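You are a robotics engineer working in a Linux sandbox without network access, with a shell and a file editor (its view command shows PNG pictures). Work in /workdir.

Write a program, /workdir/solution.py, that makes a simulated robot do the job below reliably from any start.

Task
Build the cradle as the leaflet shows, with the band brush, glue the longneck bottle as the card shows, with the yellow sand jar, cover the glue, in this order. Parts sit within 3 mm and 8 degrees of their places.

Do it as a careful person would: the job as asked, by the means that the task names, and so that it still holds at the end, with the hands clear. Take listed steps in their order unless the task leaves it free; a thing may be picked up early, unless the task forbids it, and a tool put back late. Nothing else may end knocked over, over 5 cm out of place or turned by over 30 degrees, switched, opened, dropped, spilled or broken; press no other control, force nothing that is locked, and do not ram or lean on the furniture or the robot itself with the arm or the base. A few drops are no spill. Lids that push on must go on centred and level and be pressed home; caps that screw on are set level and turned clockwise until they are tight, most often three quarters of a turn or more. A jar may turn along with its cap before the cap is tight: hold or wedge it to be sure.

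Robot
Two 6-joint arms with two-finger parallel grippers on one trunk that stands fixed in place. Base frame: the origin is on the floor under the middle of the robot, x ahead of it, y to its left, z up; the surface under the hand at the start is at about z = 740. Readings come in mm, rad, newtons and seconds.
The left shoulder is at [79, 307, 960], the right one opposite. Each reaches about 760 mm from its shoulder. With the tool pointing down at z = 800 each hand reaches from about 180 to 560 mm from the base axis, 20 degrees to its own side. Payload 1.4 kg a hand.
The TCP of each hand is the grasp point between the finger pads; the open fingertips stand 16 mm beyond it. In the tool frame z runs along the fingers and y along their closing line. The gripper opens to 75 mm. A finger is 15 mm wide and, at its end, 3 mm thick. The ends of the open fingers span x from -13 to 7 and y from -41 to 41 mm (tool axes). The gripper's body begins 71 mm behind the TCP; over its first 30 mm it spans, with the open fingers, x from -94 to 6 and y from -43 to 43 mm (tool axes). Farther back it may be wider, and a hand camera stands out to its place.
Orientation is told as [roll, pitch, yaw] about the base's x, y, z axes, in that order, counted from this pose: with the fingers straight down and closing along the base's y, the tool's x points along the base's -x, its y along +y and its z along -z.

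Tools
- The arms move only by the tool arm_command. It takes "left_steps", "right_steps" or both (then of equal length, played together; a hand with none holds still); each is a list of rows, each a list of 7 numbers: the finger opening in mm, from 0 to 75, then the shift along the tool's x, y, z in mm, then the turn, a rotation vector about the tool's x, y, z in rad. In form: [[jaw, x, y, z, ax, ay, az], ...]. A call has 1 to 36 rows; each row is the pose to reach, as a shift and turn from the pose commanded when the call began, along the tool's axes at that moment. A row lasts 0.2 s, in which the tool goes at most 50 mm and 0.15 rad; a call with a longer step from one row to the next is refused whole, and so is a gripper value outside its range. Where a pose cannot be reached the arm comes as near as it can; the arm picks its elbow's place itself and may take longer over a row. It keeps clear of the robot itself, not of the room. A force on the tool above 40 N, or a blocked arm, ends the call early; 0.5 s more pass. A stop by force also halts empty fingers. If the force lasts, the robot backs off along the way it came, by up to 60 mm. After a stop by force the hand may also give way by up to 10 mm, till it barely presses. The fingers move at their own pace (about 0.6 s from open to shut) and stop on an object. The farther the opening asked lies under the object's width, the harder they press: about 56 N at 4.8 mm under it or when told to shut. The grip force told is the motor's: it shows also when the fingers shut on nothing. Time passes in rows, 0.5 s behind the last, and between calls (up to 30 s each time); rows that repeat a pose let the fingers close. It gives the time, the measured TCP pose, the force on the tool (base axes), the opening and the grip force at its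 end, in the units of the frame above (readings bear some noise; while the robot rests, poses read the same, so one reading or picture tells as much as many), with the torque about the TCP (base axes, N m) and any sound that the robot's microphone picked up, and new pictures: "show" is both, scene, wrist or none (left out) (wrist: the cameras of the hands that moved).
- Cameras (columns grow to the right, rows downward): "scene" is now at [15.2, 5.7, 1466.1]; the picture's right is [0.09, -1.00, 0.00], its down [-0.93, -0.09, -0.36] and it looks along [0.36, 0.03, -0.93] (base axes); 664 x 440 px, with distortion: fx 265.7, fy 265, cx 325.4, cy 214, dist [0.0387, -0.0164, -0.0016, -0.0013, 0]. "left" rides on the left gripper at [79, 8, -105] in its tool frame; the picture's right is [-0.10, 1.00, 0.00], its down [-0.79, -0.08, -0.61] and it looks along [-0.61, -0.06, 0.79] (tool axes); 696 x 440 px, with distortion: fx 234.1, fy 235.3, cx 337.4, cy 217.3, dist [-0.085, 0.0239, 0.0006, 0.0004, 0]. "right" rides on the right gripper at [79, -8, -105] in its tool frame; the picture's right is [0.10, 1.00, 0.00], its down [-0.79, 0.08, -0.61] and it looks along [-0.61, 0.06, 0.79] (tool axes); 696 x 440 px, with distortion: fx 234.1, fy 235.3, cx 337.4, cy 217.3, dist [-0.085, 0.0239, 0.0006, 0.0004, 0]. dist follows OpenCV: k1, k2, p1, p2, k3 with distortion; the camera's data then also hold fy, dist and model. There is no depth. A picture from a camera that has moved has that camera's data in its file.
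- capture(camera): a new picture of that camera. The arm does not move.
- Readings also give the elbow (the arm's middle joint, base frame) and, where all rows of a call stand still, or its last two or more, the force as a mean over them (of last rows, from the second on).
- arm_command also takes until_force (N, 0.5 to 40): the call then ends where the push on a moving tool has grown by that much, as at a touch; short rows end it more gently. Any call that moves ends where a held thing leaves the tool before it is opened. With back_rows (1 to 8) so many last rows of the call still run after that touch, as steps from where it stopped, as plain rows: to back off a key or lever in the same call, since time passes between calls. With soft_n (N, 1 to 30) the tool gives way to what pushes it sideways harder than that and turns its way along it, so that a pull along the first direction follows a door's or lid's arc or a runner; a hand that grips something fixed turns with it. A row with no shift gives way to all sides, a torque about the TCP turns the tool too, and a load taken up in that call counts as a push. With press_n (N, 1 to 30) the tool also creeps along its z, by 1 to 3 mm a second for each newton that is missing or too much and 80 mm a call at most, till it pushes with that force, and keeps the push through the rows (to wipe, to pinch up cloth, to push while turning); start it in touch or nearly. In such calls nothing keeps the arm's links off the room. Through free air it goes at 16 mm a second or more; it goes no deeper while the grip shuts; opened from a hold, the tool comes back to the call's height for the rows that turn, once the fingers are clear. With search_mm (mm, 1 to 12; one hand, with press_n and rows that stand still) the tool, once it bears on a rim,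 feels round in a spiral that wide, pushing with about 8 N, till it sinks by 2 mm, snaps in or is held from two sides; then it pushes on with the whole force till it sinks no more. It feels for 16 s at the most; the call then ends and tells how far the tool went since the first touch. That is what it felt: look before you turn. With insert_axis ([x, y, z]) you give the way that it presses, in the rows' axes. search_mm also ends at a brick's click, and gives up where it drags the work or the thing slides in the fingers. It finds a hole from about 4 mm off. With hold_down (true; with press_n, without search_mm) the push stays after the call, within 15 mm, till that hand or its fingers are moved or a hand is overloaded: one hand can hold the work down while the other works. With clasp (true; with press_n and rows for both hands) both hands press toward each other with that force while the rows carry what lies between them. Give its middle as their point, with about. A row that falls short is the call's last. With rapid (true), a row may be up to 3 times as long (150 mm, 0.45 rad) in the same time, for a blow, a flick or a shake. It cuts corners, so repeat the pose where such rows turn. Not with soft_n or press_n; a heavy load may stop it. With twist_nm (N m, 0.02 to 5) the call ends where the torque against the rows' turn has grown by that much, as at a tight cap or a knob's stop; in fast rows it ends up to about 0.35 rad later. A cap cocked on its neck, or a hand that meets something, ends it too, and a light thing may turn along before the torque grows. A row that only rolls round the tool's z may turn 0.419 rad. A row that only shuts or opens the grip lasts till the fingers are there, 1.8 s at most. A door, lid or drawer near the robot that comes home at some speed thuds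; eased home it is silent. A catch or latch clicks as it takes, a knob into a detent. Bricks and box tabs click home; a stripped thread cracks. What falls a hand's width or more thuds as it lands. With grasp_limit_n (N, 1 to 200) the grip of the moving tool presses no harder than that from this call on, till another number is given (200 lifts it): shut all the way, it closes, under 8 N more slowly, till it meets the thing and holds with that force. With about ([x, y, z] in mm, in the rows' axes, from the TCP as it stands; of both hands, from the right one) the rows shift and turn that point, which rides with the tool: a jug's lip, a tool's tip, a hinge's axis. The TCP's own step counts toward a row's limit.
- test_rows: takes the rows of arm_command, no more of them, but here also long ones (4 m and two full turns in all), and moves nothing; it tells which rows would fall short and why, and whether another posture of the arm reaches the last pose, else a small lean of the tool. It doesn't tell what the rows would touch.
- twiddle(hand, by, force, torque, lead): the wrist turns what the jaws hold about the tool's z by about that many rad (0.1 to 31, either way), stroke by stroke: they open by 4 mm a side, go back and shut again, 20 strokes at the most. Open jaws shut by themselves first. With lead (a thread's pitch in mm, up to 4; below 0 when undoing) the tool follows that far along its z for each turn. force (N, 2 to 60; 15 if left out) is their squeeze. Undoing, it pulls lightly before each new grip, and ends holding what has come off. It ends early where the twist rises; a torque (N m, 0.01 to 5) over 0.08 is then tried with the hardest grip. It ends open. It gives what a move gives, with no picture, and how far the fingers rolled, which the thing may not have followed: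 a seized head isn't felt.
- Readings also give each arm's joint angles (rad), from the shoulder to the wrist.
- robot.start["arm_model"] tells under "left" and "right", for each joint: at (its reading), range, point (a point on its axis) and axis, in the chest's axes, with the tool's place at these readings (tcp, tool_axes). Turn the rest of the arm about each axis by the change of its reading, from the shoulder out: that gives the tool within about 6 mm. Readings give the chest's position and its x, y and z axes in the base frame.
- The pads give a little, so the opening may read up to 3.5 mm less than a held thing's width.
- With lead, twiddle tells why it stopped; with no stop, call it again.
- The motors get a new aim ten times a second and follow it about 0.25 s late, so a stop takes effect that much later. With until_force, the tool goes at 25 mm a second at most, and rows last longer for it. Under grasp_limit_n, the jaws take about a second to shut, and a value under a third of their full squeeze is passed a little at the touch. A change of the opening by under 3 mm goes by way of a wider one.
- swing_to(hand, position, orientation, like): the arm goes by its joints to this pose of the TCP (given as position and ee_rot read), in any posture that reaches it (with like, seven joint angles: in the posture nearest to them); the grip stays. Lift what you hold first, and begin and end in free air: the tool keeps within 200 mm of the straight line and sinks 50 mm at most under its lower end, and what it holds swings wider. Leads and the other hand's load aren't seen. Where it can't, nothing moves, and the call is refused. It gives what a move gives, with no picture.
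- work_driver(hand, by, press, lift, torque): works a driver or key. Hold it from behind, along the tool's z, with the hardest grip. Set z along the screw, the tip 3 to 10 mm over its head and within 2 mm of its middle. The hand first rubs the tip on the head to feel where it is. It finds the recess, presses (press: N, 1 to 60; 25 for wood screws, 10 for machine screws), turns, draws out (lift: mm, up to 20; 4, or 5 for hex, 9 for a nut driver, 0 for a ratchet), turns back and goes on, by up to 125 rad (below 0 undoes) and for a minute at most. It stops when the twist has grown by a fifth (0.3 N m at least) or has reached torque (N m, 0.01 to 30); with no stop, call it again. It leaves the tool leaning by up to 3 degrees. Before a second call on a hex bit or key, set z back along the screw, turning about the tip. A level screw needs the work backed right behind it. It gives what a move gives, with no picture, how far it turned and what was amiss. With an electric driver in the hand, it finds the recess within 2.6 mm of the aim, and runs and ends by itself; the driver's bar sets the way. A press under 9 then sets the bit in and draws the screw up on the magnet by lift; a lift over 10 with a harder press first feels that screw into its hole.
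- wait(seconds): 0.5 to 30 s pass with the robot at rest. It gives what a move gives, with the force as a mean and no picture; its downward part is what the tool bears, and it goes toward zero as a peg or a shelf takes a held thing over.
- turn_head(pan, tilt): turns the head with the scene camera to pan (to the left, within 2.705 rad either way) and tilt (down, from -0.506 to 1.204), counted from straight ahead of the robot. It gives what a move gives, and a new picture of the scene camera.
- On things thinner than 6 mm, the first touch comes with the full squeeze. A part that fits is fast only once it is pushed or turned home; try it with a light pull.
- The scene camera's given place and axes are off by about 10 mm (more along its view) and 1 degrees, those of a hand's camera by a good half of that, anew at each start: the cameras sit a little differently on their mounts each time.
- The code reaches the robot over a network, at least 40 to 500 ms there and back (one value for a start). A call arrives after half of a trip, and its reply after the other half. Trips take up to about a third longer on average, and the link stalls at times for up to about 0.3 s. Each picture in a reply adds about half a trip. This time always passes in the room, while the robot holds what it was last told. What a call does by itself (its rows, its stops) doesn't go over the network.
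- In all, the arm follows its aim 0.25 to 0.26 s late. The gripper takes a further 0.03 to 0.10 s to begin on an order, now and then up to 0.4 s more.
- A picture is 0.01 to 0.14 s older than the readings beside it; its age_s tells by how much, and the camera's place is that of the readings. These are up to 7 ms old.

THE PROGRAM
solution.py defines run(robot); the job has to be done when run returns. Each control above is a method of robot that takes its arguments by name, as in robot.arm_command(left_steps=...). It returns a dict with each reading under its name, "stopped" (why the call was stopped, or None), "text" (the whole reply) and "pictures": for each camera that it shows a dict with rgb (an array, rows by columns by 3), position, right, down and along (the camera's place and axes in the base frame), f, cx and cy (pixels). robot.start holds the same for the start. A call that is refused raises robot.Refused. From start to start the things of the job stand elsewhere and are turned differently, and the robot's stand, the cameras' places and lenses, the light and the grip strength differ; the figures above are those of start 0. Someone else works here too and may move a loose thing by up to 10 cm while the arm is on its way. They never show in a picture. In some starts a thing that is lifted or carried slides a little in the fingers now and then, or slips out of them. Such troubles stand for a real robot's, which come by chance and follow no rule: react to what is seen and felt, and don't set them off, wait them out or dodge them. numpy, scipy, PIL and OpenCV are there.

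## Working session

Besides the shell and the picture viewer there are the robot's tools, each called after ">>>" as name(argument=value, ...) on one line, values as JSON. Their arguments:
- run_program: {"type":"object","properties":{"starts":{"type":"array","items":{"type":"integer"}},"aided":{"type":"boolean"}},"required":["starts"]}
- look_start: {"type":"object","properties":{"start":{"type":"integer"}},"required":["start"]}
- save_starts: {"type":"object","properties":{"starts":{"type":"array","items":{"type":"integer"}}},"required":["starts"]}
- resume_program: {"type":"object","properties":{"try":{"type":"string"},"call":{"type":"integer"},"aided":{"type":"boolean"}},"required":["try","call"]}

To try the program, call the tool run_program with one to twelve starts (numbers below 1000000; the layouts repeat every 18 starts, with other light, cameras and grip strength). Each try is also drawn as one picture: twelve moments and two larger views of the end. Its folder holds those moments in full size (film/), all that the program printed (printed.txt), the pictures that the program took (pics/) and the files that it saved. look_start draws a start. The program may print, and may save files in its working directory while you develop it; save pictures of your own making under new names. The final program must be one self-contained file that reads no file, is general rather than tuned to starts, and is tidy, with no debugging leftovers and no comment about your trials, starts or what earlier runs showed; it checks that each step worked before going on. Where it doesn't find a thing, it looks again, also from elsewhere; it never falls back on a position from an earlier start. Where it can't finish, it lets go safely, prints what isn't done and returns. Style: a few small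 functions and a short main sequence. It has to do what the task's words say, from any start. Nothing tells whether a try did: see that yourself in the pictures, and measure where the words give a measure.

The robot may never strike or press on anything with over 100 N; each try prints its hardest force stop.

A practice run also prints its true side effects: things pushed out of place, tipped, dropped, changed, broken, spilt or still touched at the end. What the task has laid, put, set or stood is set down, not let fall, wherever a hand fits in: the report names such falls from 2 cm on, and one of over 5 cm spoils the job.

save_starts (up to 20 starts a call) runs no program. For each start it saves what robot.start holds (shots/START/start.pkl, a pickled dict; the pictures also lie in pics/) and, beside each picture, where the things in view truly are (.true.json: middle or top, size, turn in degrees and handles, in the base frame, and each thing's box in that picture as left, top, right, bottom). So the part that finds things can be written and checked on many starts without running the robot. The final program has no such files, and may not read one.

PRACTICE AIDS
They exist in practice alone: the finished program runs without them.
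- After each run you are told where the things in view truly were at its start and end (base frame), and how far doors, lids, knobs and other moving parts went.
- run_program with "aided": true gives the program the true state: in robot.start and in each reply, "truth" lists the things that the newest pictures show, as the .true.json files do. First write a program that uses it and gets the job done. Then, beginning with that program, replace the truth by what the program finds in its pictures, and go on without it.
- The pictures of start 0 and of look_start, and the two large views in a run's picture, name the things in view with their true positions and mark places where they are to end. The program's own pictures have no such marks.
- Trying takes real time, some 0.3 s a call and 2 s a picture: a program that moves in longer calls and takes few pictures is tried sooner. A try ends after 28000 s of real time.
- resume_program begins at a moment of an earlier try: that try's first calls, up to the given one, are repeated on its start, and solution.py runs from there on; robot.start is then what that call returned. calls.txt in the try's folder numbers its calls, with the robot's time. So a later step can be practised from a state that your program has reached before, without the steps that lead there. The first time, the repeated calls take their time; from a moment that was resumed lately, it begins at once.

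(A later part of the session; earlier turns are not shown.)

View /workdir/tmp/v.png

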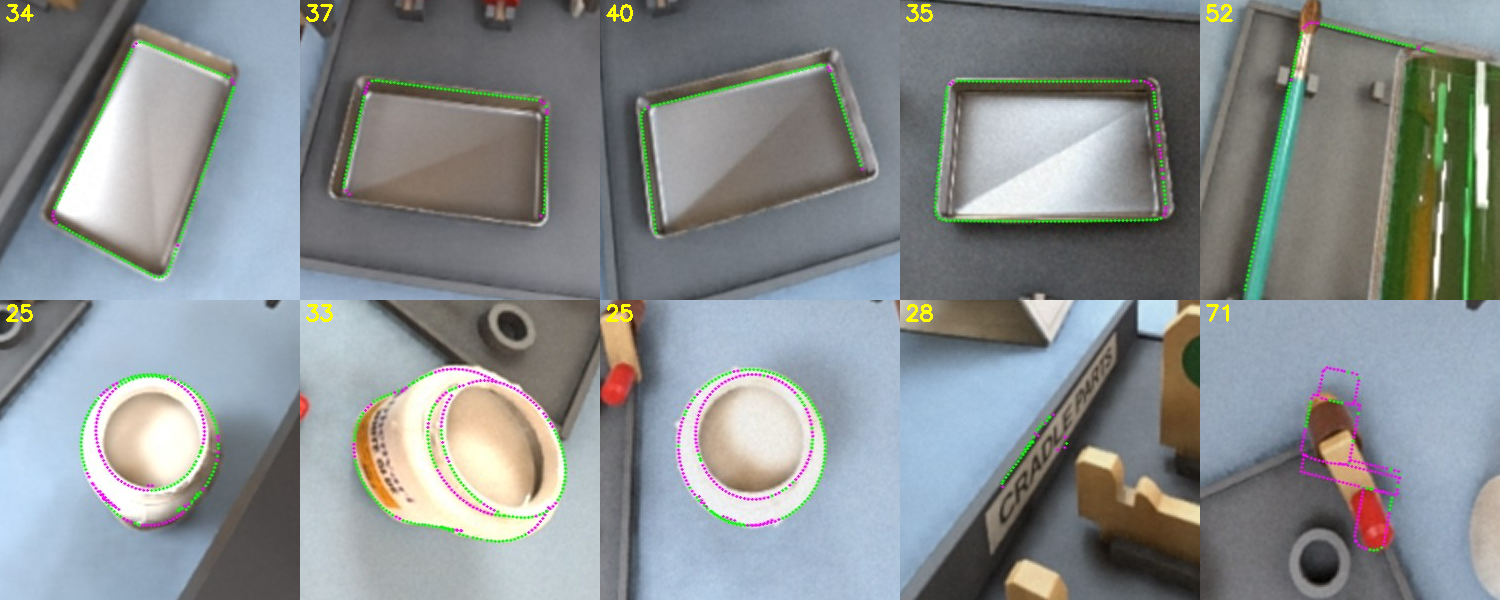

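```bash
cd /workdir; ls; wc -l src/*.py dev/*; cat src/a_geometry.py src/b_shapes.py
```

```text
dev
pics
runs
shots
solution.py
src
start0
tmp
   171 src/a_geometry.py
    59 src/b_shapes.py
   281 src/c_vision.py
   236 src/d_arm.py
   148 src/e_plan.py
   106 src/f_bench.py
   215 src/g_handle.py
   204 src/h_find.py
   196 src/i_build.py
   232 src/j_glue.py
   126 src/k_main.py
     2 dev/asm.py
    24 dev/bedmap.py
     6 dev/build.sh
    80 dev/calib.py
    86 dev/debug.py
    19 dev/e1.py
    18 dev/e10.py
    25 dev/e11.py
    24 dev/e12.py
    18 dev/e2.py
    38 dev/e3.py
    43 dev/e4.py
    11 dev/e5.py
    37 dev/e6.py
    63 dev/e7.py
    34 dev/e7lib.py
     8 dev/e8.py
    19 dev/e9.py
    48 dev/fake.py
    36 dev/fake_more.py
     4 dev/fakeall.sh
     5 dev/fits.py
    31 dev/ft.py
    14 dev/ft2.py
    38 dev/lib.py
    78 dev/lib0.py
    21 dev/mc.py
     7 dev/s1.py
    16 dev/slips.py
     4 dev/sub.py
    14 dev/sum.py
     4 dev/tail.sh
     7 dev/track.py
    60 dev/view.py
  2916 total
"""Builds the bottle cradle, glues the next band of the bottle and covers the glue with sand.

Every thing has a small solid model.  The models' edges are fitted to the pictures, and one Kalman
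filter keeps the places of all things together with the errors of the arms and of the cameras.
Lengths are in mm; poses are 4 x 4 matrices in the base frame.
"""
import collections
import contextlib
import copy
import functools
import itertools

import cv2
import numpy as np
from scipy.spatial.transform import Rotation

cv2.setNumThreads(1)
TABLE = 740.0
DEG = np.pi / 180
RANDOM = np.random.default_rng(0)


class Trouble(Exception):
    """A step did not work."""


class NoWay(Trouble):
    """A move could not be planned."""


# ---------------------------------------------------------------- poses

def shift(x=0.0, y=0.0, z=0.0):
    return np.array([[1, 0, 0, x], [0, 1, 0, y], [0, 0, 1, z], [0, 0, 0, 1.0]])


def turn(axis, angle):
    pose, i, j = np.eye(4), (axis + 1) % 3, (axis + 2) % 3
    pose[i, i] = pose[j, j] = np.cos(angle)
    pose[j, i] = np.sin(angle)
    pose[i, j] = -pose[j, i]
    return pose


def rx(degrees):
    return turn(0, degrees * DEG)


def ry(degrees):
    return turn(1, degrees * DEG)


def rz(degrees):
    return turn(2, degrees * DEG)


inv, norm = np.linalg.inv, np.linalg.norm


def from_step(step):
    """The pose for a shift and a rotation vector."""
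    pose = shift(*step[:3])
    pose[:3, :3] = cv2.Rodrigues(np.array(step[3:], float))[0]
    return pose


def to_step(pose):
    return np.r_[pose[:3, 3], Rotation.from_matrix(pose[:3, :3]).as_rotvec()]


def apply(pose, points):
    return np.asarray(points) @ pose[:3, :3].T + pose[:3, 3]


def unit(vectors):
    return vectors / (norm(vectors, axis=-1, keepdims=True) + 1e-12)


def heading(vector):
    return np.arctan2(vector[1], vector[0]) / DEG


def roll_of(pose):
    return heading(pose[1:3, 1])


def wrapped(degrees):
    return (degrees + 180) % 360 - 180


# ---------------------------------------------------------------- solids

class Solid:
    """Edges (two ends and the normals of both faces), which of them are sharp, triangles that hide things,
    and boxes to keep clear of (middle, half size, and which two axes span a round section)."""

    def __init__(self, edges=(), sharp=(), triangles=(), boxes=()):
        self.edges = np.reshape(edges, (-1, 4, 3))
        self.sharp = np.array(sharp, bool)
        self.triangles = np.reshape(triangles, (-1, 3, 3))
        self.boxes = np.reshape(boxes, (-1, 3, 3))

    def __add__(self, other):
        return Solid(np.r_[self.edges, other.edges], np.r_[self.sharp, other.sharp],
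                     np.r_[self.triangles, other.triangles], np.r_[self.boxes, other.boxes])

    def points(self):
        """Some points all over its edges."""
        points = np.concatenate([np.linspace(a, b, int(norm(b - a) / 20) + 1, endpoint=False) for a, b in self.edges[:, :2]])
        return points[np.unique(np.round(points / 10), axis=0, return_index=True)[1]]

    def unmarked(self):
        return Solid(triangles=self.triangles, boxes=self.boxes)

    def see_through(self):
        return Solid(self.edges, self.sharp, boxes=self.boxes)

    def hollow(self, wall, floor):
        """The same with a floor and four walls in place of its one box, which stands on the origin."""
        x, y, z = self.boxes[0, 1] * (1, 1, 2)
        parts = [(-x, x, -y, y, 0, floor), (-x, wall - x, -y, y, 0, z), (x - wall, x, -y, y, 0, z),
                 (-x, x, -y, wall - y, 0, z), (-x, x, y - wall, y, 0, z)]
        return Solid(self.edges, self.sharp, self.triangles, [block(*part).boxes for part in parts])


def loft(rings, crease=50, stride=1):
    """The solid through rings of corners that run anticlockwise about the way from ring to ring."""
    rings = np.array(rings, float)
    after = np.roll(rings, -1, 1)
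    sides = unit(np.cross(after[1:] - rings[:-1], rings[1:] - after[:-1]))
    caps = unit(np.cross(rings, after).sum(1, keepdims=True)) * np.ones_like(rings)
    faces = np.r_[-caps[:1], sides, caps[-1:]]
    edges = np.r_[np.stack([rings, after, faces[:-1], faces[1:]], 2).reshape(-1, 4, 3),
                  np.stack([rings[:-1], rings[1:], sides, np.roll(sides, 1, 1)], 2).reshape(-1, 4, 3)]
    few = rings[:, ::stride]
    few = np.r_[few[:1, :1] * np.ones_like(few[:1]), few, few[-1:, :1] * np.ones_like(few[:1])]
    after = np.roll(few, -1, 1)
    triangles = np.r_[np.stack([few[:-1], after[:-1], after[1:]], 2)[1:], np.stack([few[:-1], after[1:], few[1:]], 2)[:-1]]
    low, high = rings.min((0, 1)), rings.max((0, 1))
    box = (low + high) / 2, (high - low) / 2, (abs(caps[0, 0]) < 0.5) * (stride > 1)
    return Solid(edges, (edges[:, 2] * edges[:, 3]).sum(1) < np.cos(crease * DEG), triangles, box)


def lathe(profile, pose=np.eye(4), crease=50):
    """A turned solid from (height, radius) pairs."""
    angle = np.arange(36) * 10 * DEG
    rings = [np.c_[r * np.cos(angle), r * np.sin(angle), np.full(36, z)] for z, r in profile]
    return loft(apply(pose, rings), crease, stride=3)


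def oblong(x0, x1, y0, y1, z):
    return [(x0, y0, z), (x1, y0, z), (x1, y1, z), (x0, y1, z)]


def block(x0, x1, y0, y1, z0, z1):
    return loft([oblong(x0, x1, y0, y1, z) for z in (z0, z1)])


def plate(half, thickness):
    """An upright plate across x from one half of its outline: (y, z) pairs from the foot to the top."""
    outline = [(0, 0)] + list(half) + [(-y, z) for y, z in half[::-1]]
    return loft([[(x, y, z) for y, z in outline] for x in (-thickness / 2, thickness / 2)])


def mark(corners):
    """A closed line on a face that looks up."""
    up = (0, 0, 1)
    return Solid([(a, b, up, up) for a, b in zip(corners, np.roll(corners, -1, 0))], [True] * len(corners))


# ---------------------------------------------------------------- the things of the job

ALONG_X = ry(90)
SLOTS = [(-136.6, 0, 9.6, 32.5), (-117.6, 0, 9.6, 70.6), (-24.6, 0, 9.6, 70.6),
         (42.1, 0, 63.2, 105.5), (42.1, 62.1, 74.7, 5.3), (89.1, 0, 9.6, 48.5)]
BED = sum((mark(oblong(x - dx / 2, x + dx / 2, y - dy / 2, y + dy / 2, 0)) for x, y, dx, dy in SLOTS),
          block(-150, 150, -72, 72, -16, 0))
CHEEK = plate([(34.5, 0), (34.5, 10.8), (44.9, 10.8), (44.9, 39.1), (41.8, 41.7), (29.9, 41.7), (27.5, 37.5),
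               (27.5, 26.6), (20.4, 26.6), (20.4, 32.3), (18.8, 35.6), (10, 28.8)], 8.7)
FORK = plate([(23.7, 0), (23.7, 11), (29.8, 11), (29.8, 65.4), (27.2, 69), (17.7, 69), (13.8, 55.9), (6.3, 48.4)], 8.7)
STOP = (plate([(15.5, 0), (15.5, 11), (23.7, 11), (23.7, 73.8), (13.9, 85.7)], 8.7)
        + lathe([(-6, 14.9), (6, 14.9)], shift(z=63.7) @ ALONG_X))
GUARD = plate([(37.1, 0), (37.1, 88.3), (29.2, 95.9)], 4.7)
ROLLER = lathe([(-41, 10), (-40, 11), (40, 11), (41, 10)], ALONG_X) + lathe([(-54.4, 2.5), (54.4, 2.5)], ALONG_X)
PAN = loft([[(26 * np.sign(np.cos(q)) + 5 * np.cos(q + a), 47 * np.sign(np.sin(q)) + 5 * np.sin(q + a), z)
             for q in np.arange(45, 360, 90) * DEG for a in np.arange(-45, 46, 30) * DEG] for z in (0, 22)]).hollow(1, 1)
BOTTLE = (lathe([(0, 27.5), (4, 30.2), (118, 30.2), (128, 27.8), (142, 20.7)], ALONG_X, 80)
          + lathe([(142, 20.7), (152, 18), (162, 17), (184.7, 15.2)], ALONG_X, 179)
          + lathe([(151, 18.4), (153, 18)], ALONG_X)
          + lathe([(184.7, 15.1), (208, 13.2)], ALONG_X) + lathe([(208, 13.1), (227.5, 13.1)], ALONG_X))
CRANK = (lathe([(0, 7.5), (2, 9), (14.2, 9)], ALONG_X) + lathe([(14.2, 11.8), (40.7, 11.8)], ALONG_X)
         + block(40.7, 48.3, -8.9, 36, -7.1, 7.1) + lathe([(48.3, 6.8), (72.2, 6.8), (73.7, 5.3)], shift(y=27.2) @ ALONG_X))
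BRUSH = (lathe([(-91.5, 2), (-88, 3.6), (-82, 4.7), (-77, 4.3), (-73.3, 3)], ALONG_X) + lathe([(-73.3, 2.9), (-51.5, 3.3)], ALONG_X)
         + lathe([(-51.5, 3.4), (-35, 3.8), (-10, 3.8), (20, 3.5), (70, 2.5), (91, 1.8)], ALONG_X))
GLUE_JAR = (lathe([(0, 30), (5, 32.4), (45, 32), (62, 33.4), (72, 33.4), (78, 30), (81, 24.3)], crease=80)
            + lathe([(81, 24.3), (93.6, 24.3)]))
SAND_JAR = lathe([(0, 21), (3, 22.8), (62, 22.8), (68, 21.5), (77.3, 21.5)], crease=70)


def tray(half_depth):
    return (block(-130, 130, -half_depth, half_depth, 0, 10.5).see_through().hollow(4.3, 6)
            + block(-130, 130, half_depth - 5.3, half_depth, 6, 42)
            + mark(oblong(-125.7, 125.7, 4.3 - half_depth, half_depth - 4.3, 10.5)))


def sign(half_width, height, lean):
    """A sheet that leans back from its foot on the y axis, with the room behind it."""
    depth = height * np.tan(lean * DEG)
    wedge = loft([[(0, y, 0), (depth, y, height), (depth + 25, y, 0)] for y in (-half_width, half_width)])
    steps = [block(share * depth, depth + 25, -half_width, half_width, 0, (share + 0.1) * height).boxes for share in np.arange(10) / 10]
    face = wedge.edges[:, :2, 0].max(1) < depth + 1
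    return Solid(wedge.edges[face], wedge.sharp[face], wedge.triangles, steps)


# Sections of a finger: z, its back and front in x, its inner and outer face in y.
FINGER = np.array([(-60, -66, 8.9, 2.3, 23.4), (-49.5, -64.5, 5.9, 3.4, 23.1), (-12.2, -30.3, 5.7, 1, 7.6),
                   (1.5, -18.2, 5.6, 0.2, 5.2), (15.4, -5.7, 5.4, 0.2, 2.8)])


def finger_rings(sections, opening, side):
    half = 0.504 * opening
    return np.array([[(back, half + inner, z), (front, half + inner, z), (front, half + outer, z),
                      (back, half + inner + 1.5, z)][::side] for z, back, front, inner, outer in sections]) * (1, side, 1)


def gripper(opening):
    return sum((loft(finger_rings(FINGER, opening, side), 179) for side in (1, -1)),
               block(-94, 8, -60, 60, -200, -58).unmarked())
```

```bash
cd /workdir; cat src/c_vision.py src/d_arm.py
```

```text
# ---------------------------------------------------------------- what is known of the room

NOWHERE = shift(z=-5000)


def spread(xy, z, tilt, yaw):
    """Standard deviations of a pose, from mm and degrees."""
    return np.array([xy, xy, z, tilt * DEG, tilt * DEG, yaw * DEG])


class Room:
    """All frames, with the covariance of their errors."""

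    def __init__(self):
        self.frames = []
        self.covariance = np.zeros((0, 0))

    def join(self, frame):
        self.frames.append(frame)
        self.covariance = np.pad(self.covariance, (0, 6))
        return slice(len(self.covariance) - 6, len(self.covariance))

    def triangles(self, but=()):
        return np.concatenate([apply(frame.pose, frame.solid.triangles) for frame in self.frames if frame not in but])

    def state(self):
        return [frame.local for frame in self.frames], self.covariance.copy()

    def restore(self, state, change=None):
        """Returns to a state, corrected by a change of all errors."""
        self.covariance = state[1].copy()
        for frame, local in zip(self.frames, state[0]):
            frame.local = local
            if change is not None:
                frame.correct(change[frame.rows])


class Frame:
    """A thing or a camera, placed on its parent (on the floor without one)."""

    def __init__(self, room, name, solid=Solid()):
        self.room, self.name, self.solid, self.parent, self.local = room, name, solid, None, NOWHERE
        self.rows = room.join(self)

    @property
    def pose(self):
        return self.parent.pose @ self.local if self.parent else self.local

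    @property
    def place(self):
        return self.pose[:3, 3]

    def correct(self, change):
        self.local = self.local @ from_step(change)

    def own_twists(self):
        pose = self.pose
        axes = pose[:3, :3]
        return np.block([[axes, np.cross(pose[:3, 3], axes.T).T], [np.zeros((3, 3)), axes]])

    def twists(self):
        """How each error in the room moves this frame."""
        twists = self.parent.twists() if self.parent else np.zeros((6, len(self.room.covariance)))
        twists[:, self.rows] += self.own_twists()
        return twists

    def doubt(self, deviations, about=None):
        """Allows for an unseen move, along the frame's own axes or those of another."""
        moves = (inv(self.own_twists()) @ about.own_twists() if about else np.eye(6)) * deviations
        self.room.covariance[self.rows, self.rows] += moves @ moves.T

    def fade(self, keep, deviations):
        """Keeps only a share of what was known of a small passing error."""
        self.local = from_step(keep * to_step(self.local))
        self.room.covariance[self.rows] *= keep
        self.room.covariance[:, self.rows] *= keep
        self.doubt(deviations * np.sqrt(1 - keep ** 2))

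    def assume(self, parent, local, deviations, about=None):
        """Forgets what was known of this frame."""
        self.parent, self.local = parent, local
        self.room.covariance[self.rows] = self.room.covariance[:, self.rows] = 0
        self.doubt(deviations, about)

    def attach(self, parent):
        """From now on the frame moves with another parent."""
        mix = np.eye(len(self.room.covariance))
        mix[self.rows] = inv(self.own_twists()) @ (self.twists() - (parent.twists() if parent else 0))
        self.room.covariance = mix @ self.room.covariance @ mix.T
        self.parent, self.local = parent, inv(parent.pose) @ self.pose if parent else self.pose


# ---------------------------------------------------------------- pictures

# Ranges of hue (degrees), saturation and value.
COLOURS = {"red": ((-20, 10), (110, 255), (50, 255)), "brown": ((-6, 34), (32, 200), (50, 255)),
           "wood": ((22, 50), (60, 200), (70, 255)), "yellow": ((32, 66), (85, 255), (30, 255)),
           "green": ((60, 165), (80, 255), (20, 255)), "teal": ((165, 198), (80, 255), (60, 255)),
           "blue": ((196, 236), (28, 160), (100, 255)), "white": ((-60, 300), (0, 85), (115, 255)),
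           "dark": ((-60, 300), (0, 70), (0, 150)), "grey": ((-60, 300), (0, 75), (40, 255)),
           "pale": ((-60, 300), (0, 115), (60, 255))}


def sample(image, spots):
    spots = np.float32(spots)
    return cv2.remap(image, spots[..., 0], spots[..., 1], cv2.INTER_LINEAR, borderMode=cv2.BORDER_REPLICATE)


def hidden(points, triangles):
    """Which points lie behind the triangles, all in a camera's axes."""
    a, b, c = triangles.transpose(1, 0, 2)
    normals = np.cross(b - a, c - a)
    offsets = (normals * a).sum(1)
    front = offsets < -1e-6
    rays = np.float32(points - 1.5 * unit(points))
    behind = rays @ np.float32(normals[front].T) < np.float32(offsets[front])
    for start, end in ((a, b), (b, c), (c, a)):
        behind &= rays @ np.float32(np.cross(start[front], end[front]).T) <= 0
    return behind.any(1)


class Picture:
    """A picture, to which the solids of things are fitted."""

    def __init__(self, camera, data):
        self.camera, self.room, self.rgb = camera, camera.room, data["rgb"]
        self.focus = np.array([data["f"], data.get("fy", data["f"])])
        self.centre = np.array([data["cx"], data["cy"]])
        self.lens = np.array(data.get("dist", np.zeros(5)), float)
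        self.size = np.array(self.rgb.shape[1::-1])
        tone = cv2.GaussianBlur(np.float32(self.rgb), (0, 0), 0.7)
        level = cv2.GaussianBlur(tone.mean(2), (0, 0), 5)[..., None] + 40
        self.slopes = [cv2.Sobel(tone, -1, dx, 1 - dx, scale=1 / 8) / level for dx in (1, 0)]
        self.maps, self.weakest_half = {}, 0

    def project(self, points):
        """Pixels of points in the camera's axes."""
        x, y, z = np.moveaxis(points, -1, 0)
        depth = np.maximum(z, 0.4 * np.sqrt(x * x + y * y) + 1e-6)
        x, y = x / depth, y / depth
        k1, k2, p1, p2, _ = self.lens
        r2 = x * x + y * y
        gain = 1 + k1 * r2 + k2 * r2 * r2 + 2 * (p1 * y + p2 * x)
        return np.stack([x * gain + p2 * r2, y * gain + p1 * r2], -1) * self.focus + self.centre

    def pixels(self, points):
        return self.project(apply(inv(self.camera.pose), points))

    def rays(self, pixels):
        """The lines of sight of these pixels, scaled to rise by one."""
        flat = cv2.undistortPoints(((pixels - self.centre) / self.focus)[:, None], np.eye(3), self.lens)[:, 0]
        rays = np.c_[flat, np.ones(len(flat))] @ self.camera.pose[:3, :3].T
        return rays / np.minimum(rays[:, 2:], -0.01)

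    def mask(self, colour):
        if colour not in self.maps:
            hue, saturation, value = cv2.split(np.float32(cv2.cvtColor(cv2.blur(self.rgb, (3, 3)), cv2.COLOR_RGB2HSV)))
            tones = (2 * hue + 60) % 360 - 60, saturation, value
            self.maps[colour] = np.all([(low <= tone) & (tone <= high) for tone, (low, high) in zip(tones, COLOURS[colour])], 0)
        return self.maps[colour] if colour == "blue" else self.maps[colour] & ~self.mask("blue")

    def colour_share(self, colour, points):
        """The share of the points, over their last axis, that show this colour."""
        pixels = self.pixels(points)
        spots = np.int32(np.clip(pixels + 0.5, 0, self.size - 1))
        return (self.mask(colour)[spots[..., 1], spots[..., 0]] & self.shows(pixels)).mean(-1)

    def shows(self, pixels):
        return ((pixels > 3) & (pixels < self.size - 4)).all(-1)

    def outline(self, thing, triangles, count=220):
        """Points on the visible edges of a thing and the edges' directions, in its own axes."""
        seen = inv(self.camera.pose) @ thing.pose
        edges = thing.solid.edges
        facing = (edges[:, 2:] * unit(inv(seen)[:3, 3] - edges[:, :2].mean(1))[:, None]).sum(2)
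        edges = edges[(facing.max(1) > 0) & ((facing.min(1) <= 0) | thing.solid.sharp & (facing.min(1) > 0.15))]
        lengths = norm(np.diff(self.project(apply(seen, edges[:, :2])), axis=1)[:, 0], axis=1) + 1e-9
        marks = np.arange(0.5, lengths.sum(), max(2.0, lengths.sum() / count))
        which = np.searchsorted(lengths.cumsum(), marks)
        along = edges[which, 1] - edges[which, 0]
        points = edges[which, 1] - along * ((lengths.cumsum()[which] - marks) / lengths[which])[:, None]
        keep = self.shows(self.project(apply(seen, points)))
        keep[keep] = ~hidden(apply(seen, points[keep]), triangles)
        return points[keep], unit(along[keep])

    def outlines(self, things):
        triangles = apply(inv(self.camera.pose), self.room.triangles())
        return [(thing, *self.outline(thing, triangles, 600 // len(things) + 60)) for thing in things]

    def linearise(self, outlines):
        """The outlines' pixels and normals, and how each error in the room moves the pixels."""
        parts, own = [], self.camera.twists()
        for thing, points, directions in outlines:
            pose = thing.pose
            points = apply(pose, points)
            pixels = self.pixels(points)
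            slope = (self.pixels(points[:, None] + 0.01 * np.eye(3)) - pixels[:, None]).transpose(0, 2, 1) * 100
            tangents = unit(np.einsum("nij,nj->ni", slope, directions @ pose[:3, :3].T))
            moves = np.concatenate([slope, np.cross(points[:, None], slope)], 2) @ (thing.twists() - own)
            parts.append((pixels, tangents[:, ::-1] * [1, -1], moves))
        return [np.concatenate(part) for part in zip(*parts)]

    def edge_score(self, pixels, normals, blur):
        """How near the pixels lie to edges with these normals, as a mean over the last axis of points."""
        if 0 not in self.maps:
            gx, gy = self.slopes
            xx, xy, yy = (np.einsum("ijk,ijk->ij", a, b) for a, b in ((gx, gx), (gx, gy), (gy, gy)))
            power = xx + yy + 0.02 ** 2
            self.maps[0] = [np.maximum(((xx - yy) * np.cos(a) + 2 * xy * np.sin(a)) / power - 0.5, 0) * 2
                            for a in np.float32(np.arange(8) * np.pi / 4)]
        if blur not in self.maps:
            wide = np.ones((int(blur) // 2 * 2 + 1,) * 2)
            self.maps[blur] = np.array([cv2.GaussianBlur(cv2.dilate(cv2.blur(m, (3, 3)), wide), (0, 0), 0.6 * blur)
                                        for m in self.maps[0]])
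        way = np.int32(np.round(np.arctan2(normals[..., 1], normals[..., 0]) * 8 / np.pi)) % 8
        spots = np.int32(np.clip(pixels + 0.5, 0, self.size - 1))
        return (self.maps[blur][way, spots[..., 1], spots[..., 0]] * self.shows(pixels)).mean(-1)

    def search(self, outlines):
        """The likely change of the errors that lays the outlines best on edges, by annealed sampling."""
        pixels, normals, moves = (part[::len(part) // 150 + 1] for part in self.linearise(outlines))
        values, vectors = np.linalg.eigh(self.room.covariance)
        root = vectors * np.sqrt(np.maximum(values, 0))
        modes, sizes, mix = np.linalg.svd(moves.reshape(-1, len(root)) @ root, full_matrices=False)
        reach = sizes / np.sqrt(len(pixels))
        n = int((reach > 0.7).sum())
        if n == 0:
            return np.zeros(len(root))
        modes = np.float32(modes[:, :n] * sizes[:n]).T
        tries = RANDOM.normal(size=(3000, n)) * np.minimum(1.2, np.linspace(0, 4, 3000))[:, None]
        for blur in [b for b in (8, 8, 4, 4, 4, 2, 2, 2, 1, 1) if b <= max(2, reach[0])]:
            spots = np.float32(pixels) + (np.float32(tries) @ modes).reshape(len(tries), -1, 2)
            scores = self.edge_score(spots, normals, blur) - 0.003 * (tries ** 2).sum(1)
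            best = tries[np.argsort(-scores)[:30]]
            jitter = RANDOM.normal(size=(720, n)) * np.minimum(0.5, 0.6 * blur / reach[:n]) * RANDOM.random((720, 1))
            tries = np.r_[best, np.repeat(best, 24, 0) + jitter]
        return root @ mix[:n].T @ tries[0]

    def nearest_edges(self, pixels, normals, reach):
        """How far along each normal the most likely edge lies, and how clear it is (0 to 1)."""
        steps = np.arange(-2 * reach - 1, 2 * reach + 1.1, 0.5)
        gx, gy = (sample(s, pixels[:, None] + steps[:, None] * normals[:, None]) for s in self.slopes)
        nx, ny = normals.T[:, :, None, None]
        across, along = norm(gx * nx + gy * ny, axis=2), norm(gx * ny - gy * nx, axis=2)
        low, mid, high = across[:, :-2], across[:, 1:-1], across[:, 2:]
        clear = mid ** 2 / (mid ** 2 + 0.025 ** 2) * ((mid >= low) & (mid > high) & (mid > 1.8 * along[:, 1:-1]))
        pick = np.arange(len(pixels)), np.argmax(clear * np.exp(-0.5 * (steps[1:-1] / reach) ** 2), 1)
        peak = np.maximum(across - 0.6 * mid[pick][:, None], 0) * (abs(steps - steps[1:-1][pick[1], None]) < 1.1)
        return (peak @ steps) / (peak.sum(1) + 1e-9), clear[pick]

    def fit(self, *things, need=0.35):
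        """Corrects the room so that the things' edges meet the picture's, if the needed share of them does.

        Returns that share, or 0 with nothing changed, and notes the share in the weakest half of the outline.
        """
        before, outlines = self.room.state(), self.outlines(things)
        if sum(len(points) for _, points, _ in outlines) < 15:
            return 0.0
        change, covariance = self.search(outlines), before[1]
        for round_, reach in enumerate((3, 2, 1.5, 1.5, 1, 1)):
            self.room.restore(before, change)
            outlines = self.outlines(things) if round_ in (0, 3) else outlines
            pixels, normals, moves = self.linearise(outlines)
            if len(pixels) < 15:
                self.room.restore(before)
                return 0.0
            gaps, clear = self.nearest_edges(pixels, normals, reach)
            rows = np.einsum("ni,nij->nj", normals, moves)
            weighted = rows.T * clear / (1 + (gaps / (0.6 * reach)) ** 2) ** 2
            after = covariance @ inv(np.eye(len(change)) + weighted @ rows @ covariance)
            change = after @ (weighted @ (gaps + rows @ change))
        hits = (clear > 0.3) & (abs(gaps) < 1)
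        halves = (pixels - pixels.mean(0)) @ np.array([rz(way)[:2, 0] for way in range(0, 360, 45)]).T >= 0
        share, self.weakest_half = hits.mean(), min(hits[half].mean() for half in halves.T)
        self.last = pixels, gaps, clear, share  # DEBUG
        if share < need:
            self.room.restore(before)
            return 0.0
        self.room.restore((before[0], (after + after.T) / 2), change)
        return share

# ---------------------------------------------------------------- the arms

LINKS = [shift(*link) for link in ((0, 0, 60), (20, 0, 0), (0, 0, 264), (245, 0, 60), (0, 0, -74), (0, 0, 0))]
AXES = (2, 1, 1, 1, 0, 2)
DOWN = ry(180)
UP = np.array([0, 0, 1.0])
WRIST = np.arange(6) > 2
FLANGE = shift(-44, 0, -166.3) @ DOWN
LOWEST = np.array([-2.5, -1.536, -1.15, -3.107, -1.536, -2.059])
HIGHEST = np.array([2.5, 2.059, 1.483, -0.035, 1.536, 2.059])
BACKLASH = np.array([4.7, 1.3, 1.3, 1.3, 1.3, 1.3]) / 1000
FRICTION = np.array([(4.3, 21, 12, 14, 15, 13), (4, 28, 20, 14, 15, 13)]) / 1000
STIFFNESS = np.array([80, 80, 80, 10, 10, 10]) * 1000.0
CAMERA_MOUNTS = {"left": (79, 8, -105, -0.497, -0.5475, 1.602), "right": (79, -8, -105, -0.5335, -0.4837, 1.4157)}
PASSING_ERROR = spread(0.9, 0.8, 0.15, 0.15)


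def chain(angles):
    """The poses of the six joints and of the tool, from the arm's foot."""
    poses = [np.eye(4)]
    for link, axis, angle in zip(LINKS, AXES, angles):
        poses.append(poses[-1] @ link @ turn(axis, angle))
    return np.array(poses[1:] + [poses[-1] @ FLANGE])


def unchain(pose):
    """The joint angles that give the tool this pose, or None if it is too far."""
    wrist = inv(LINKS[0]) @ pose @ inv(FLANGE)
    swing = np.arctan2(wrist[1, 3], wrist[0, 3])
    wrist = turn(2, -swing) @ wrist
    pitch = np.arctan2(wrist[0, 2], wrist[2, 2])
    x, z = wrist[0, 3] - 20 + 74 * np.sin(pitch), wrist[2, 3] + 74 * np.cos(pitch)
    upper, fore = 264, np.hypot(245, 60)
    cosine = (x * x + z * z - upper ** 2 - fore ** 2) / (2 * upper * fore)
    if abs(cosine) > 1:
        return None
    bend = np.arccos(cosine)
    shoulder, elbow = np.arctan2(x, z) - np.arctan2(fore * np.sin(bend), upper + fore * cosine), bend - np.arctan2(245, 60)
    return np.array([swing, shoulder, elbow, pitch - shoulder - elbow,
                     -np.arcsin(np.clip(wrist[1, 2], -1, 1)), np.arctan2(wrist[1, 0], wrist[1, 1])])


def rows_needed(way):
    """How many rows each step between these joint angles takes at full speed."""
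    poses = np.array([chain(angles)[-1] for angles in way])
    turns = np.arccos(np.clip(((poses[1:, :3, :3] * poses[:-1, :3, :3]).sum((1, 2)) - 1) / 2, -1, 1))
    return np.max([norm(np.diff(poses[:, :3, 3], axis=0), axis=1) / 48, turns / 0.145,
                   abs(np.diff(way, axis=0)).max(1) / 0.25], 0) + 1e-9


def resample(way, marks, wanted):
    return np.array([np.interp(wanted, marks, joint) for joint in np.transpose(way)]).T


def paced(way, pace):
    """The way's joint angles row by row, easing in and out."""
    marks = np.r_[0, rows_needed(way).cumsum()]
    row = np.arange(int(marks[-1] / pace + min(3.0, 1 + 3 * marks[-1] / pace)))
    steps = np.minimum(1, np.minimum(0.5 * (row + 1), 0.33 * (row[::-1] + 1)))
    return resample(way, marks, marks[-1] * steps.cumsum() / steps.sum())


class Joints(Frame):
    """The end of an arm; its `local` holds the errors of the joints' readings."""

    readings = np.zeros(6)

    @property
    def pose(self):
        return self.parent.pose @ chain(self.readings + self.local)[-1]

    def correct(self, change):
        self.local = self.local + change

    def own_twists(self, angles=None):
        poses = self.parent.pose @ chain(self.readings + self.local if angles is None else angles)
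        axes = poses[range(6), :3, AXES]
        return np.c_[np.cross(poses[:6, :3, 3], axes), axes].T


class Arm:
    """Moves to true poses: it allows for the errors of the readings, for backlash, friction and load.

    Its `haven` is the pose in free air from which its present work began, its `sweep` the postures kept free for it.
    """

    def __init__(self, robot, room, name, side):
        self.robot, self.name, self.side = robot, name, side
        self.foot, self.joints = Frame(room, "foot"), Joints(room, "joints")
        self.tool, self.camera = Frame(room, "gripper"), Frame(room, "camera")
        self.foot.assume(None, shift(60, 300 * side, 900) @ turn(1, -0.018), (10, 3, 4, 0.004, 0.007, 0.002))
        self.joints.assume(self.foot, np.array([0, 0, 0.01, 0, 0, 0]), (0.008, 0.008, 0.01, 0.05, 0.03, 0.04))
        self.tool.assume(self.joints, np.eye(4), PASSING_ERROR)
        self.camera.assume(self.tool, from_step(CAMERA_MOUNTS[name]), spread(3, 7, 0.5, 0.5))
        self.friction, self.held, self.haven, self.sweep = FRICTION.copy(), None, None, []
        self.note(robot.start, None)
        self.aim, self.jaw = self.motors, 75

    @property
    def angles(self):
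        return self.joints.readings + self.joints.local

    def note(self, reply, rests):
        """Takes in the readings; `rests` are the joints' readings where each last turned back."""
        q, side = reply[self.name + "_joint angles"], self.side
        self.motors = np.array([-side * q[0], q[1], q[3] - np.pi / 2, q[4] - np.pi / 2, side * (q[5] - np.pi / 2), side * q[6]])
        readings = self.motors if rests is None else np.clip(rests, self.motors - BACKLASH, self.motors + BACKLASH)
        self.tool.fade(np.exp(-0.08 - norm(readings - self.joints.readings) / 0.3), PASSING_ERROR)
        self.joints.readings, self.reply = readings, reply
        self.opening = reply[self.name + "_gripper_width"]
        self.tool.solid = gripper(self.opening)

    def solve(self, pose, margin=0.04):
        """The true joint angles for a pose of the tool, or None if it is out of reach."""
        angles = unchain(inv(self.foot.pose) @ pose @ inv(self.tool.local))
        return angles if angles is not None and self.leeway(angles) > margin else None

    def leeway(self, angles):
        motors = angles - self.joints.local
        return min((motors - LOWEST).min(), (HIGHEST - motors).min())

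    def give(self, angles, push):
        """How far the joints yield to the held thing's weight and to a push (a point of the tool and a force)."""
        loads = [push] if push else []
        if self.held:
            loads.append((apply(self.held.local, self.held.middle), (0, 0, self.held.weight)))
        twists, pose = self.joints.own_twists(angles), self.foot.pose @ chain(angles)[-1]
        return sum((np.r_[force, np.cross(apply(pose, point), force)] for point, force in loads), np.zeros(6)) @ twists / STIFFNESS

    def steps(self, way, push=None):
        """The rows that lead the joints along a way of true angles."""
        at, self.rests, self.sense, aims = self.joints.readings, self.joints.readings, np.zeros(6), [self.aim]
        for angles, ahead in zip(way, np.r_[way[1:], way[-1:]]):
            wanted = angles - self.joints.local + 0.6 * (ahead - angles) * WRIST
            moves = abs(wanted - at) > (0.001, 0.0015, 0.0015, 0.0005, 0.0005, 0.002)
            sense = np.where(moves, np.sign(wanted - at), self.sense)
            self.rests, self.sense, at = np.where(sense != self.sense, at, self.rests), sense, np.where(moves, wanted, at)
            friction = np.where(sense > 0, *self.friction)
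            friction[1] += 6.5e-5 * (norm(chain(angles)[4, :2, 3]) - 400)
            self.wanted = at + sense * BACKLASH
            aims.append(self.wanted + sense * friction + self.give(angles, push))
        marks = np.r_[0, np.ceil(rows_needed(aims)).cumsum()]
        return np.clip(resample(aims, marks, np.arange(marks[-1]) + 1), LOWEST + 0.005, HIGHEST - 0.005)

    def rows(self, aims):
        origin = inv(chain(self.aim)[-1])
        return [[float(self.jaw), *to_step(origin @ chain(aim)[-1]).tolist()] for aim in aims]

    def send(self, aims, beside=None, **options):
        """Plays the motors' aims, and beside them those for the other arm."""
        plans = {self: aims} if beside is None else {self: aims, self.other: beside}
        rows = np.arange(max(map(len, plans.values())))
        for part in np.split(rows, rows[36::36]):
            parts = {arm: np.take(plan, part, 0, mode="clip") for arm, plan in plans.items()}
            reply = self.robot.arm_command(**{arm.name + "_steps": arm.rows(parts[arm]) for arm in plans}, **options)
            for arm in plans:
                arm.aim = parts[arm][-1]
                arm.note(reply, arm.rests)
            if reply["stopped"] or "out of reach" in reply["text"]:
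                for arm in plans:
                    arm.regain()
                break
        for arm in plans:
            arm.rests = arm.joints.readings
        return reply

    def regain(self):
        """After a call that ended by itself, aims the motors at where they stand."""
        self.aim = np.clip(self.motors, LOWEST + 0.005, HIGHEST - 0.005)
        pose = shift(60, 300 * self.side, 900) @ chain(self.aim)[-1] @ DOWN
        self.note(self.robot.swing_to(hand=self.name, position=pose[:3, 3].tolist(),
                                      orientation=Rotation.from_matrix(pose[:3, :3]).as_euler("xyz").tolist()), self.rests)

    def follow(self, way, pace=0.8):
        """Moves through free air, and learns the friction from how far the joints fall short."""
        reply = self.send(self.steps(paced([self.angles, *way], pace)))
        if reply["stopped"] or abs(self.wanted - self.motors).max() > 0.1:
            raise Trouble(reply["stopped"] or f"the {self.name} arm fell short")
        short = np.clip(self.sense * (self.wanted - self.motors), -0.005, 0.005)
        self.friction = np.clip(self.friction + 0.2 * short * [self.sense > 0, self.sense < 0], 0.5 * FRICTION, 1.5 * FRICTION)

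    def straight(self, start, goal):
        step = to_step(inv(start) @ goal)
        shares = np.linspace(0, 1, int(norm(step[:3]) / 10 + norm(step[3:]) / 0.08) + 2)[1:]
        way = [self.solve(start @ from_step(step * share), 0.01) for share in shares]
        if any(angles is None for angles in way):
            raise NoWay(f"a place is out of the {self.name} arm's reach")
        return way

    def slide(self, *goals, pace=0.25):
        """Moves the tool in straight lines."""
        poses = [self.tool.pose, *goals]
        self.follow(sum((self.straight(a, b) for a, b in zip(poses, goals)), []), pace)

    def slopes(self, point):
        """How each joint moves a point of the tool and turns the tool."""
        twists = self.joints.own_twists()
        return np.r_[twists[:3] + np.cross(twists[3:].T, apply(self.tool.pose, point)).T, twists[3:]]

    def trim(self, goal, point=(0, 0, 0), loose=UP, within=0.6):
        """Brings a point of the tool close to its place (less so along `loose`), with the wrist alone where that will do."""
        weight = np.diag([1.0, 1, 1, 12, 12, 45]) - 0.75 * np.pad(np.outer(loose, loose), (0, 3))
        for _ in range(3):
            pose, slopes = self.tool.pose, weight @ self.slopes(point) * WRIST
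            miss = weight @ np.r_[apply(goal, point) - apply(pose, point), to_step(goal @ inv(pose))[3:]]
            change = np.linalg.pinv(slopes) @ miss
            if norm(miss - slopes @ change) > 1.3 * within:
                self.slide(goal)
            elif norm(slopes @ change) > within:
                self.follow([self.angles + change])
            else:
                return

    def press(self, goal, point, force, shake=None, pace=0.06):
        """Moves into touch and pushes with a force; then the wrist may shake the point to and fro."""
        way = paced([self.angles, *self.straight(self.tool.pose, goal)], pace)
        if shake is not None:
            phase = np.linspace(0, 5 * np.pi, 16)
            moves = np.c_[np.outer(np.sin(phase), shake[:2]), 0.015 * np.sin(0.8 * phase)] * np.linspace(0.3, 1, 16)[:, None]
            way = np.r_[way, way[-1] + moves @ np.linalg.pinv(self.slopes(point)[[0, 1, 5]] * WRIST).T]
        reply = self.send(self.steps(way, (point, force)))
        self.tool.doubt(spread(1.5, 1, 0.3, 0.3))
        return reply

    def rest(self, rows=1, **options):
        self.rests = self.joints.readings
        return self.send([self.aim] * rows, **options)

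    def grip(self, opening, **options):
        self.jaw = opening
        self.rest(**options)

    def look(self):
        return Picture(self.camera, self.rest(show="wrist")["pictures"][self.name])
```

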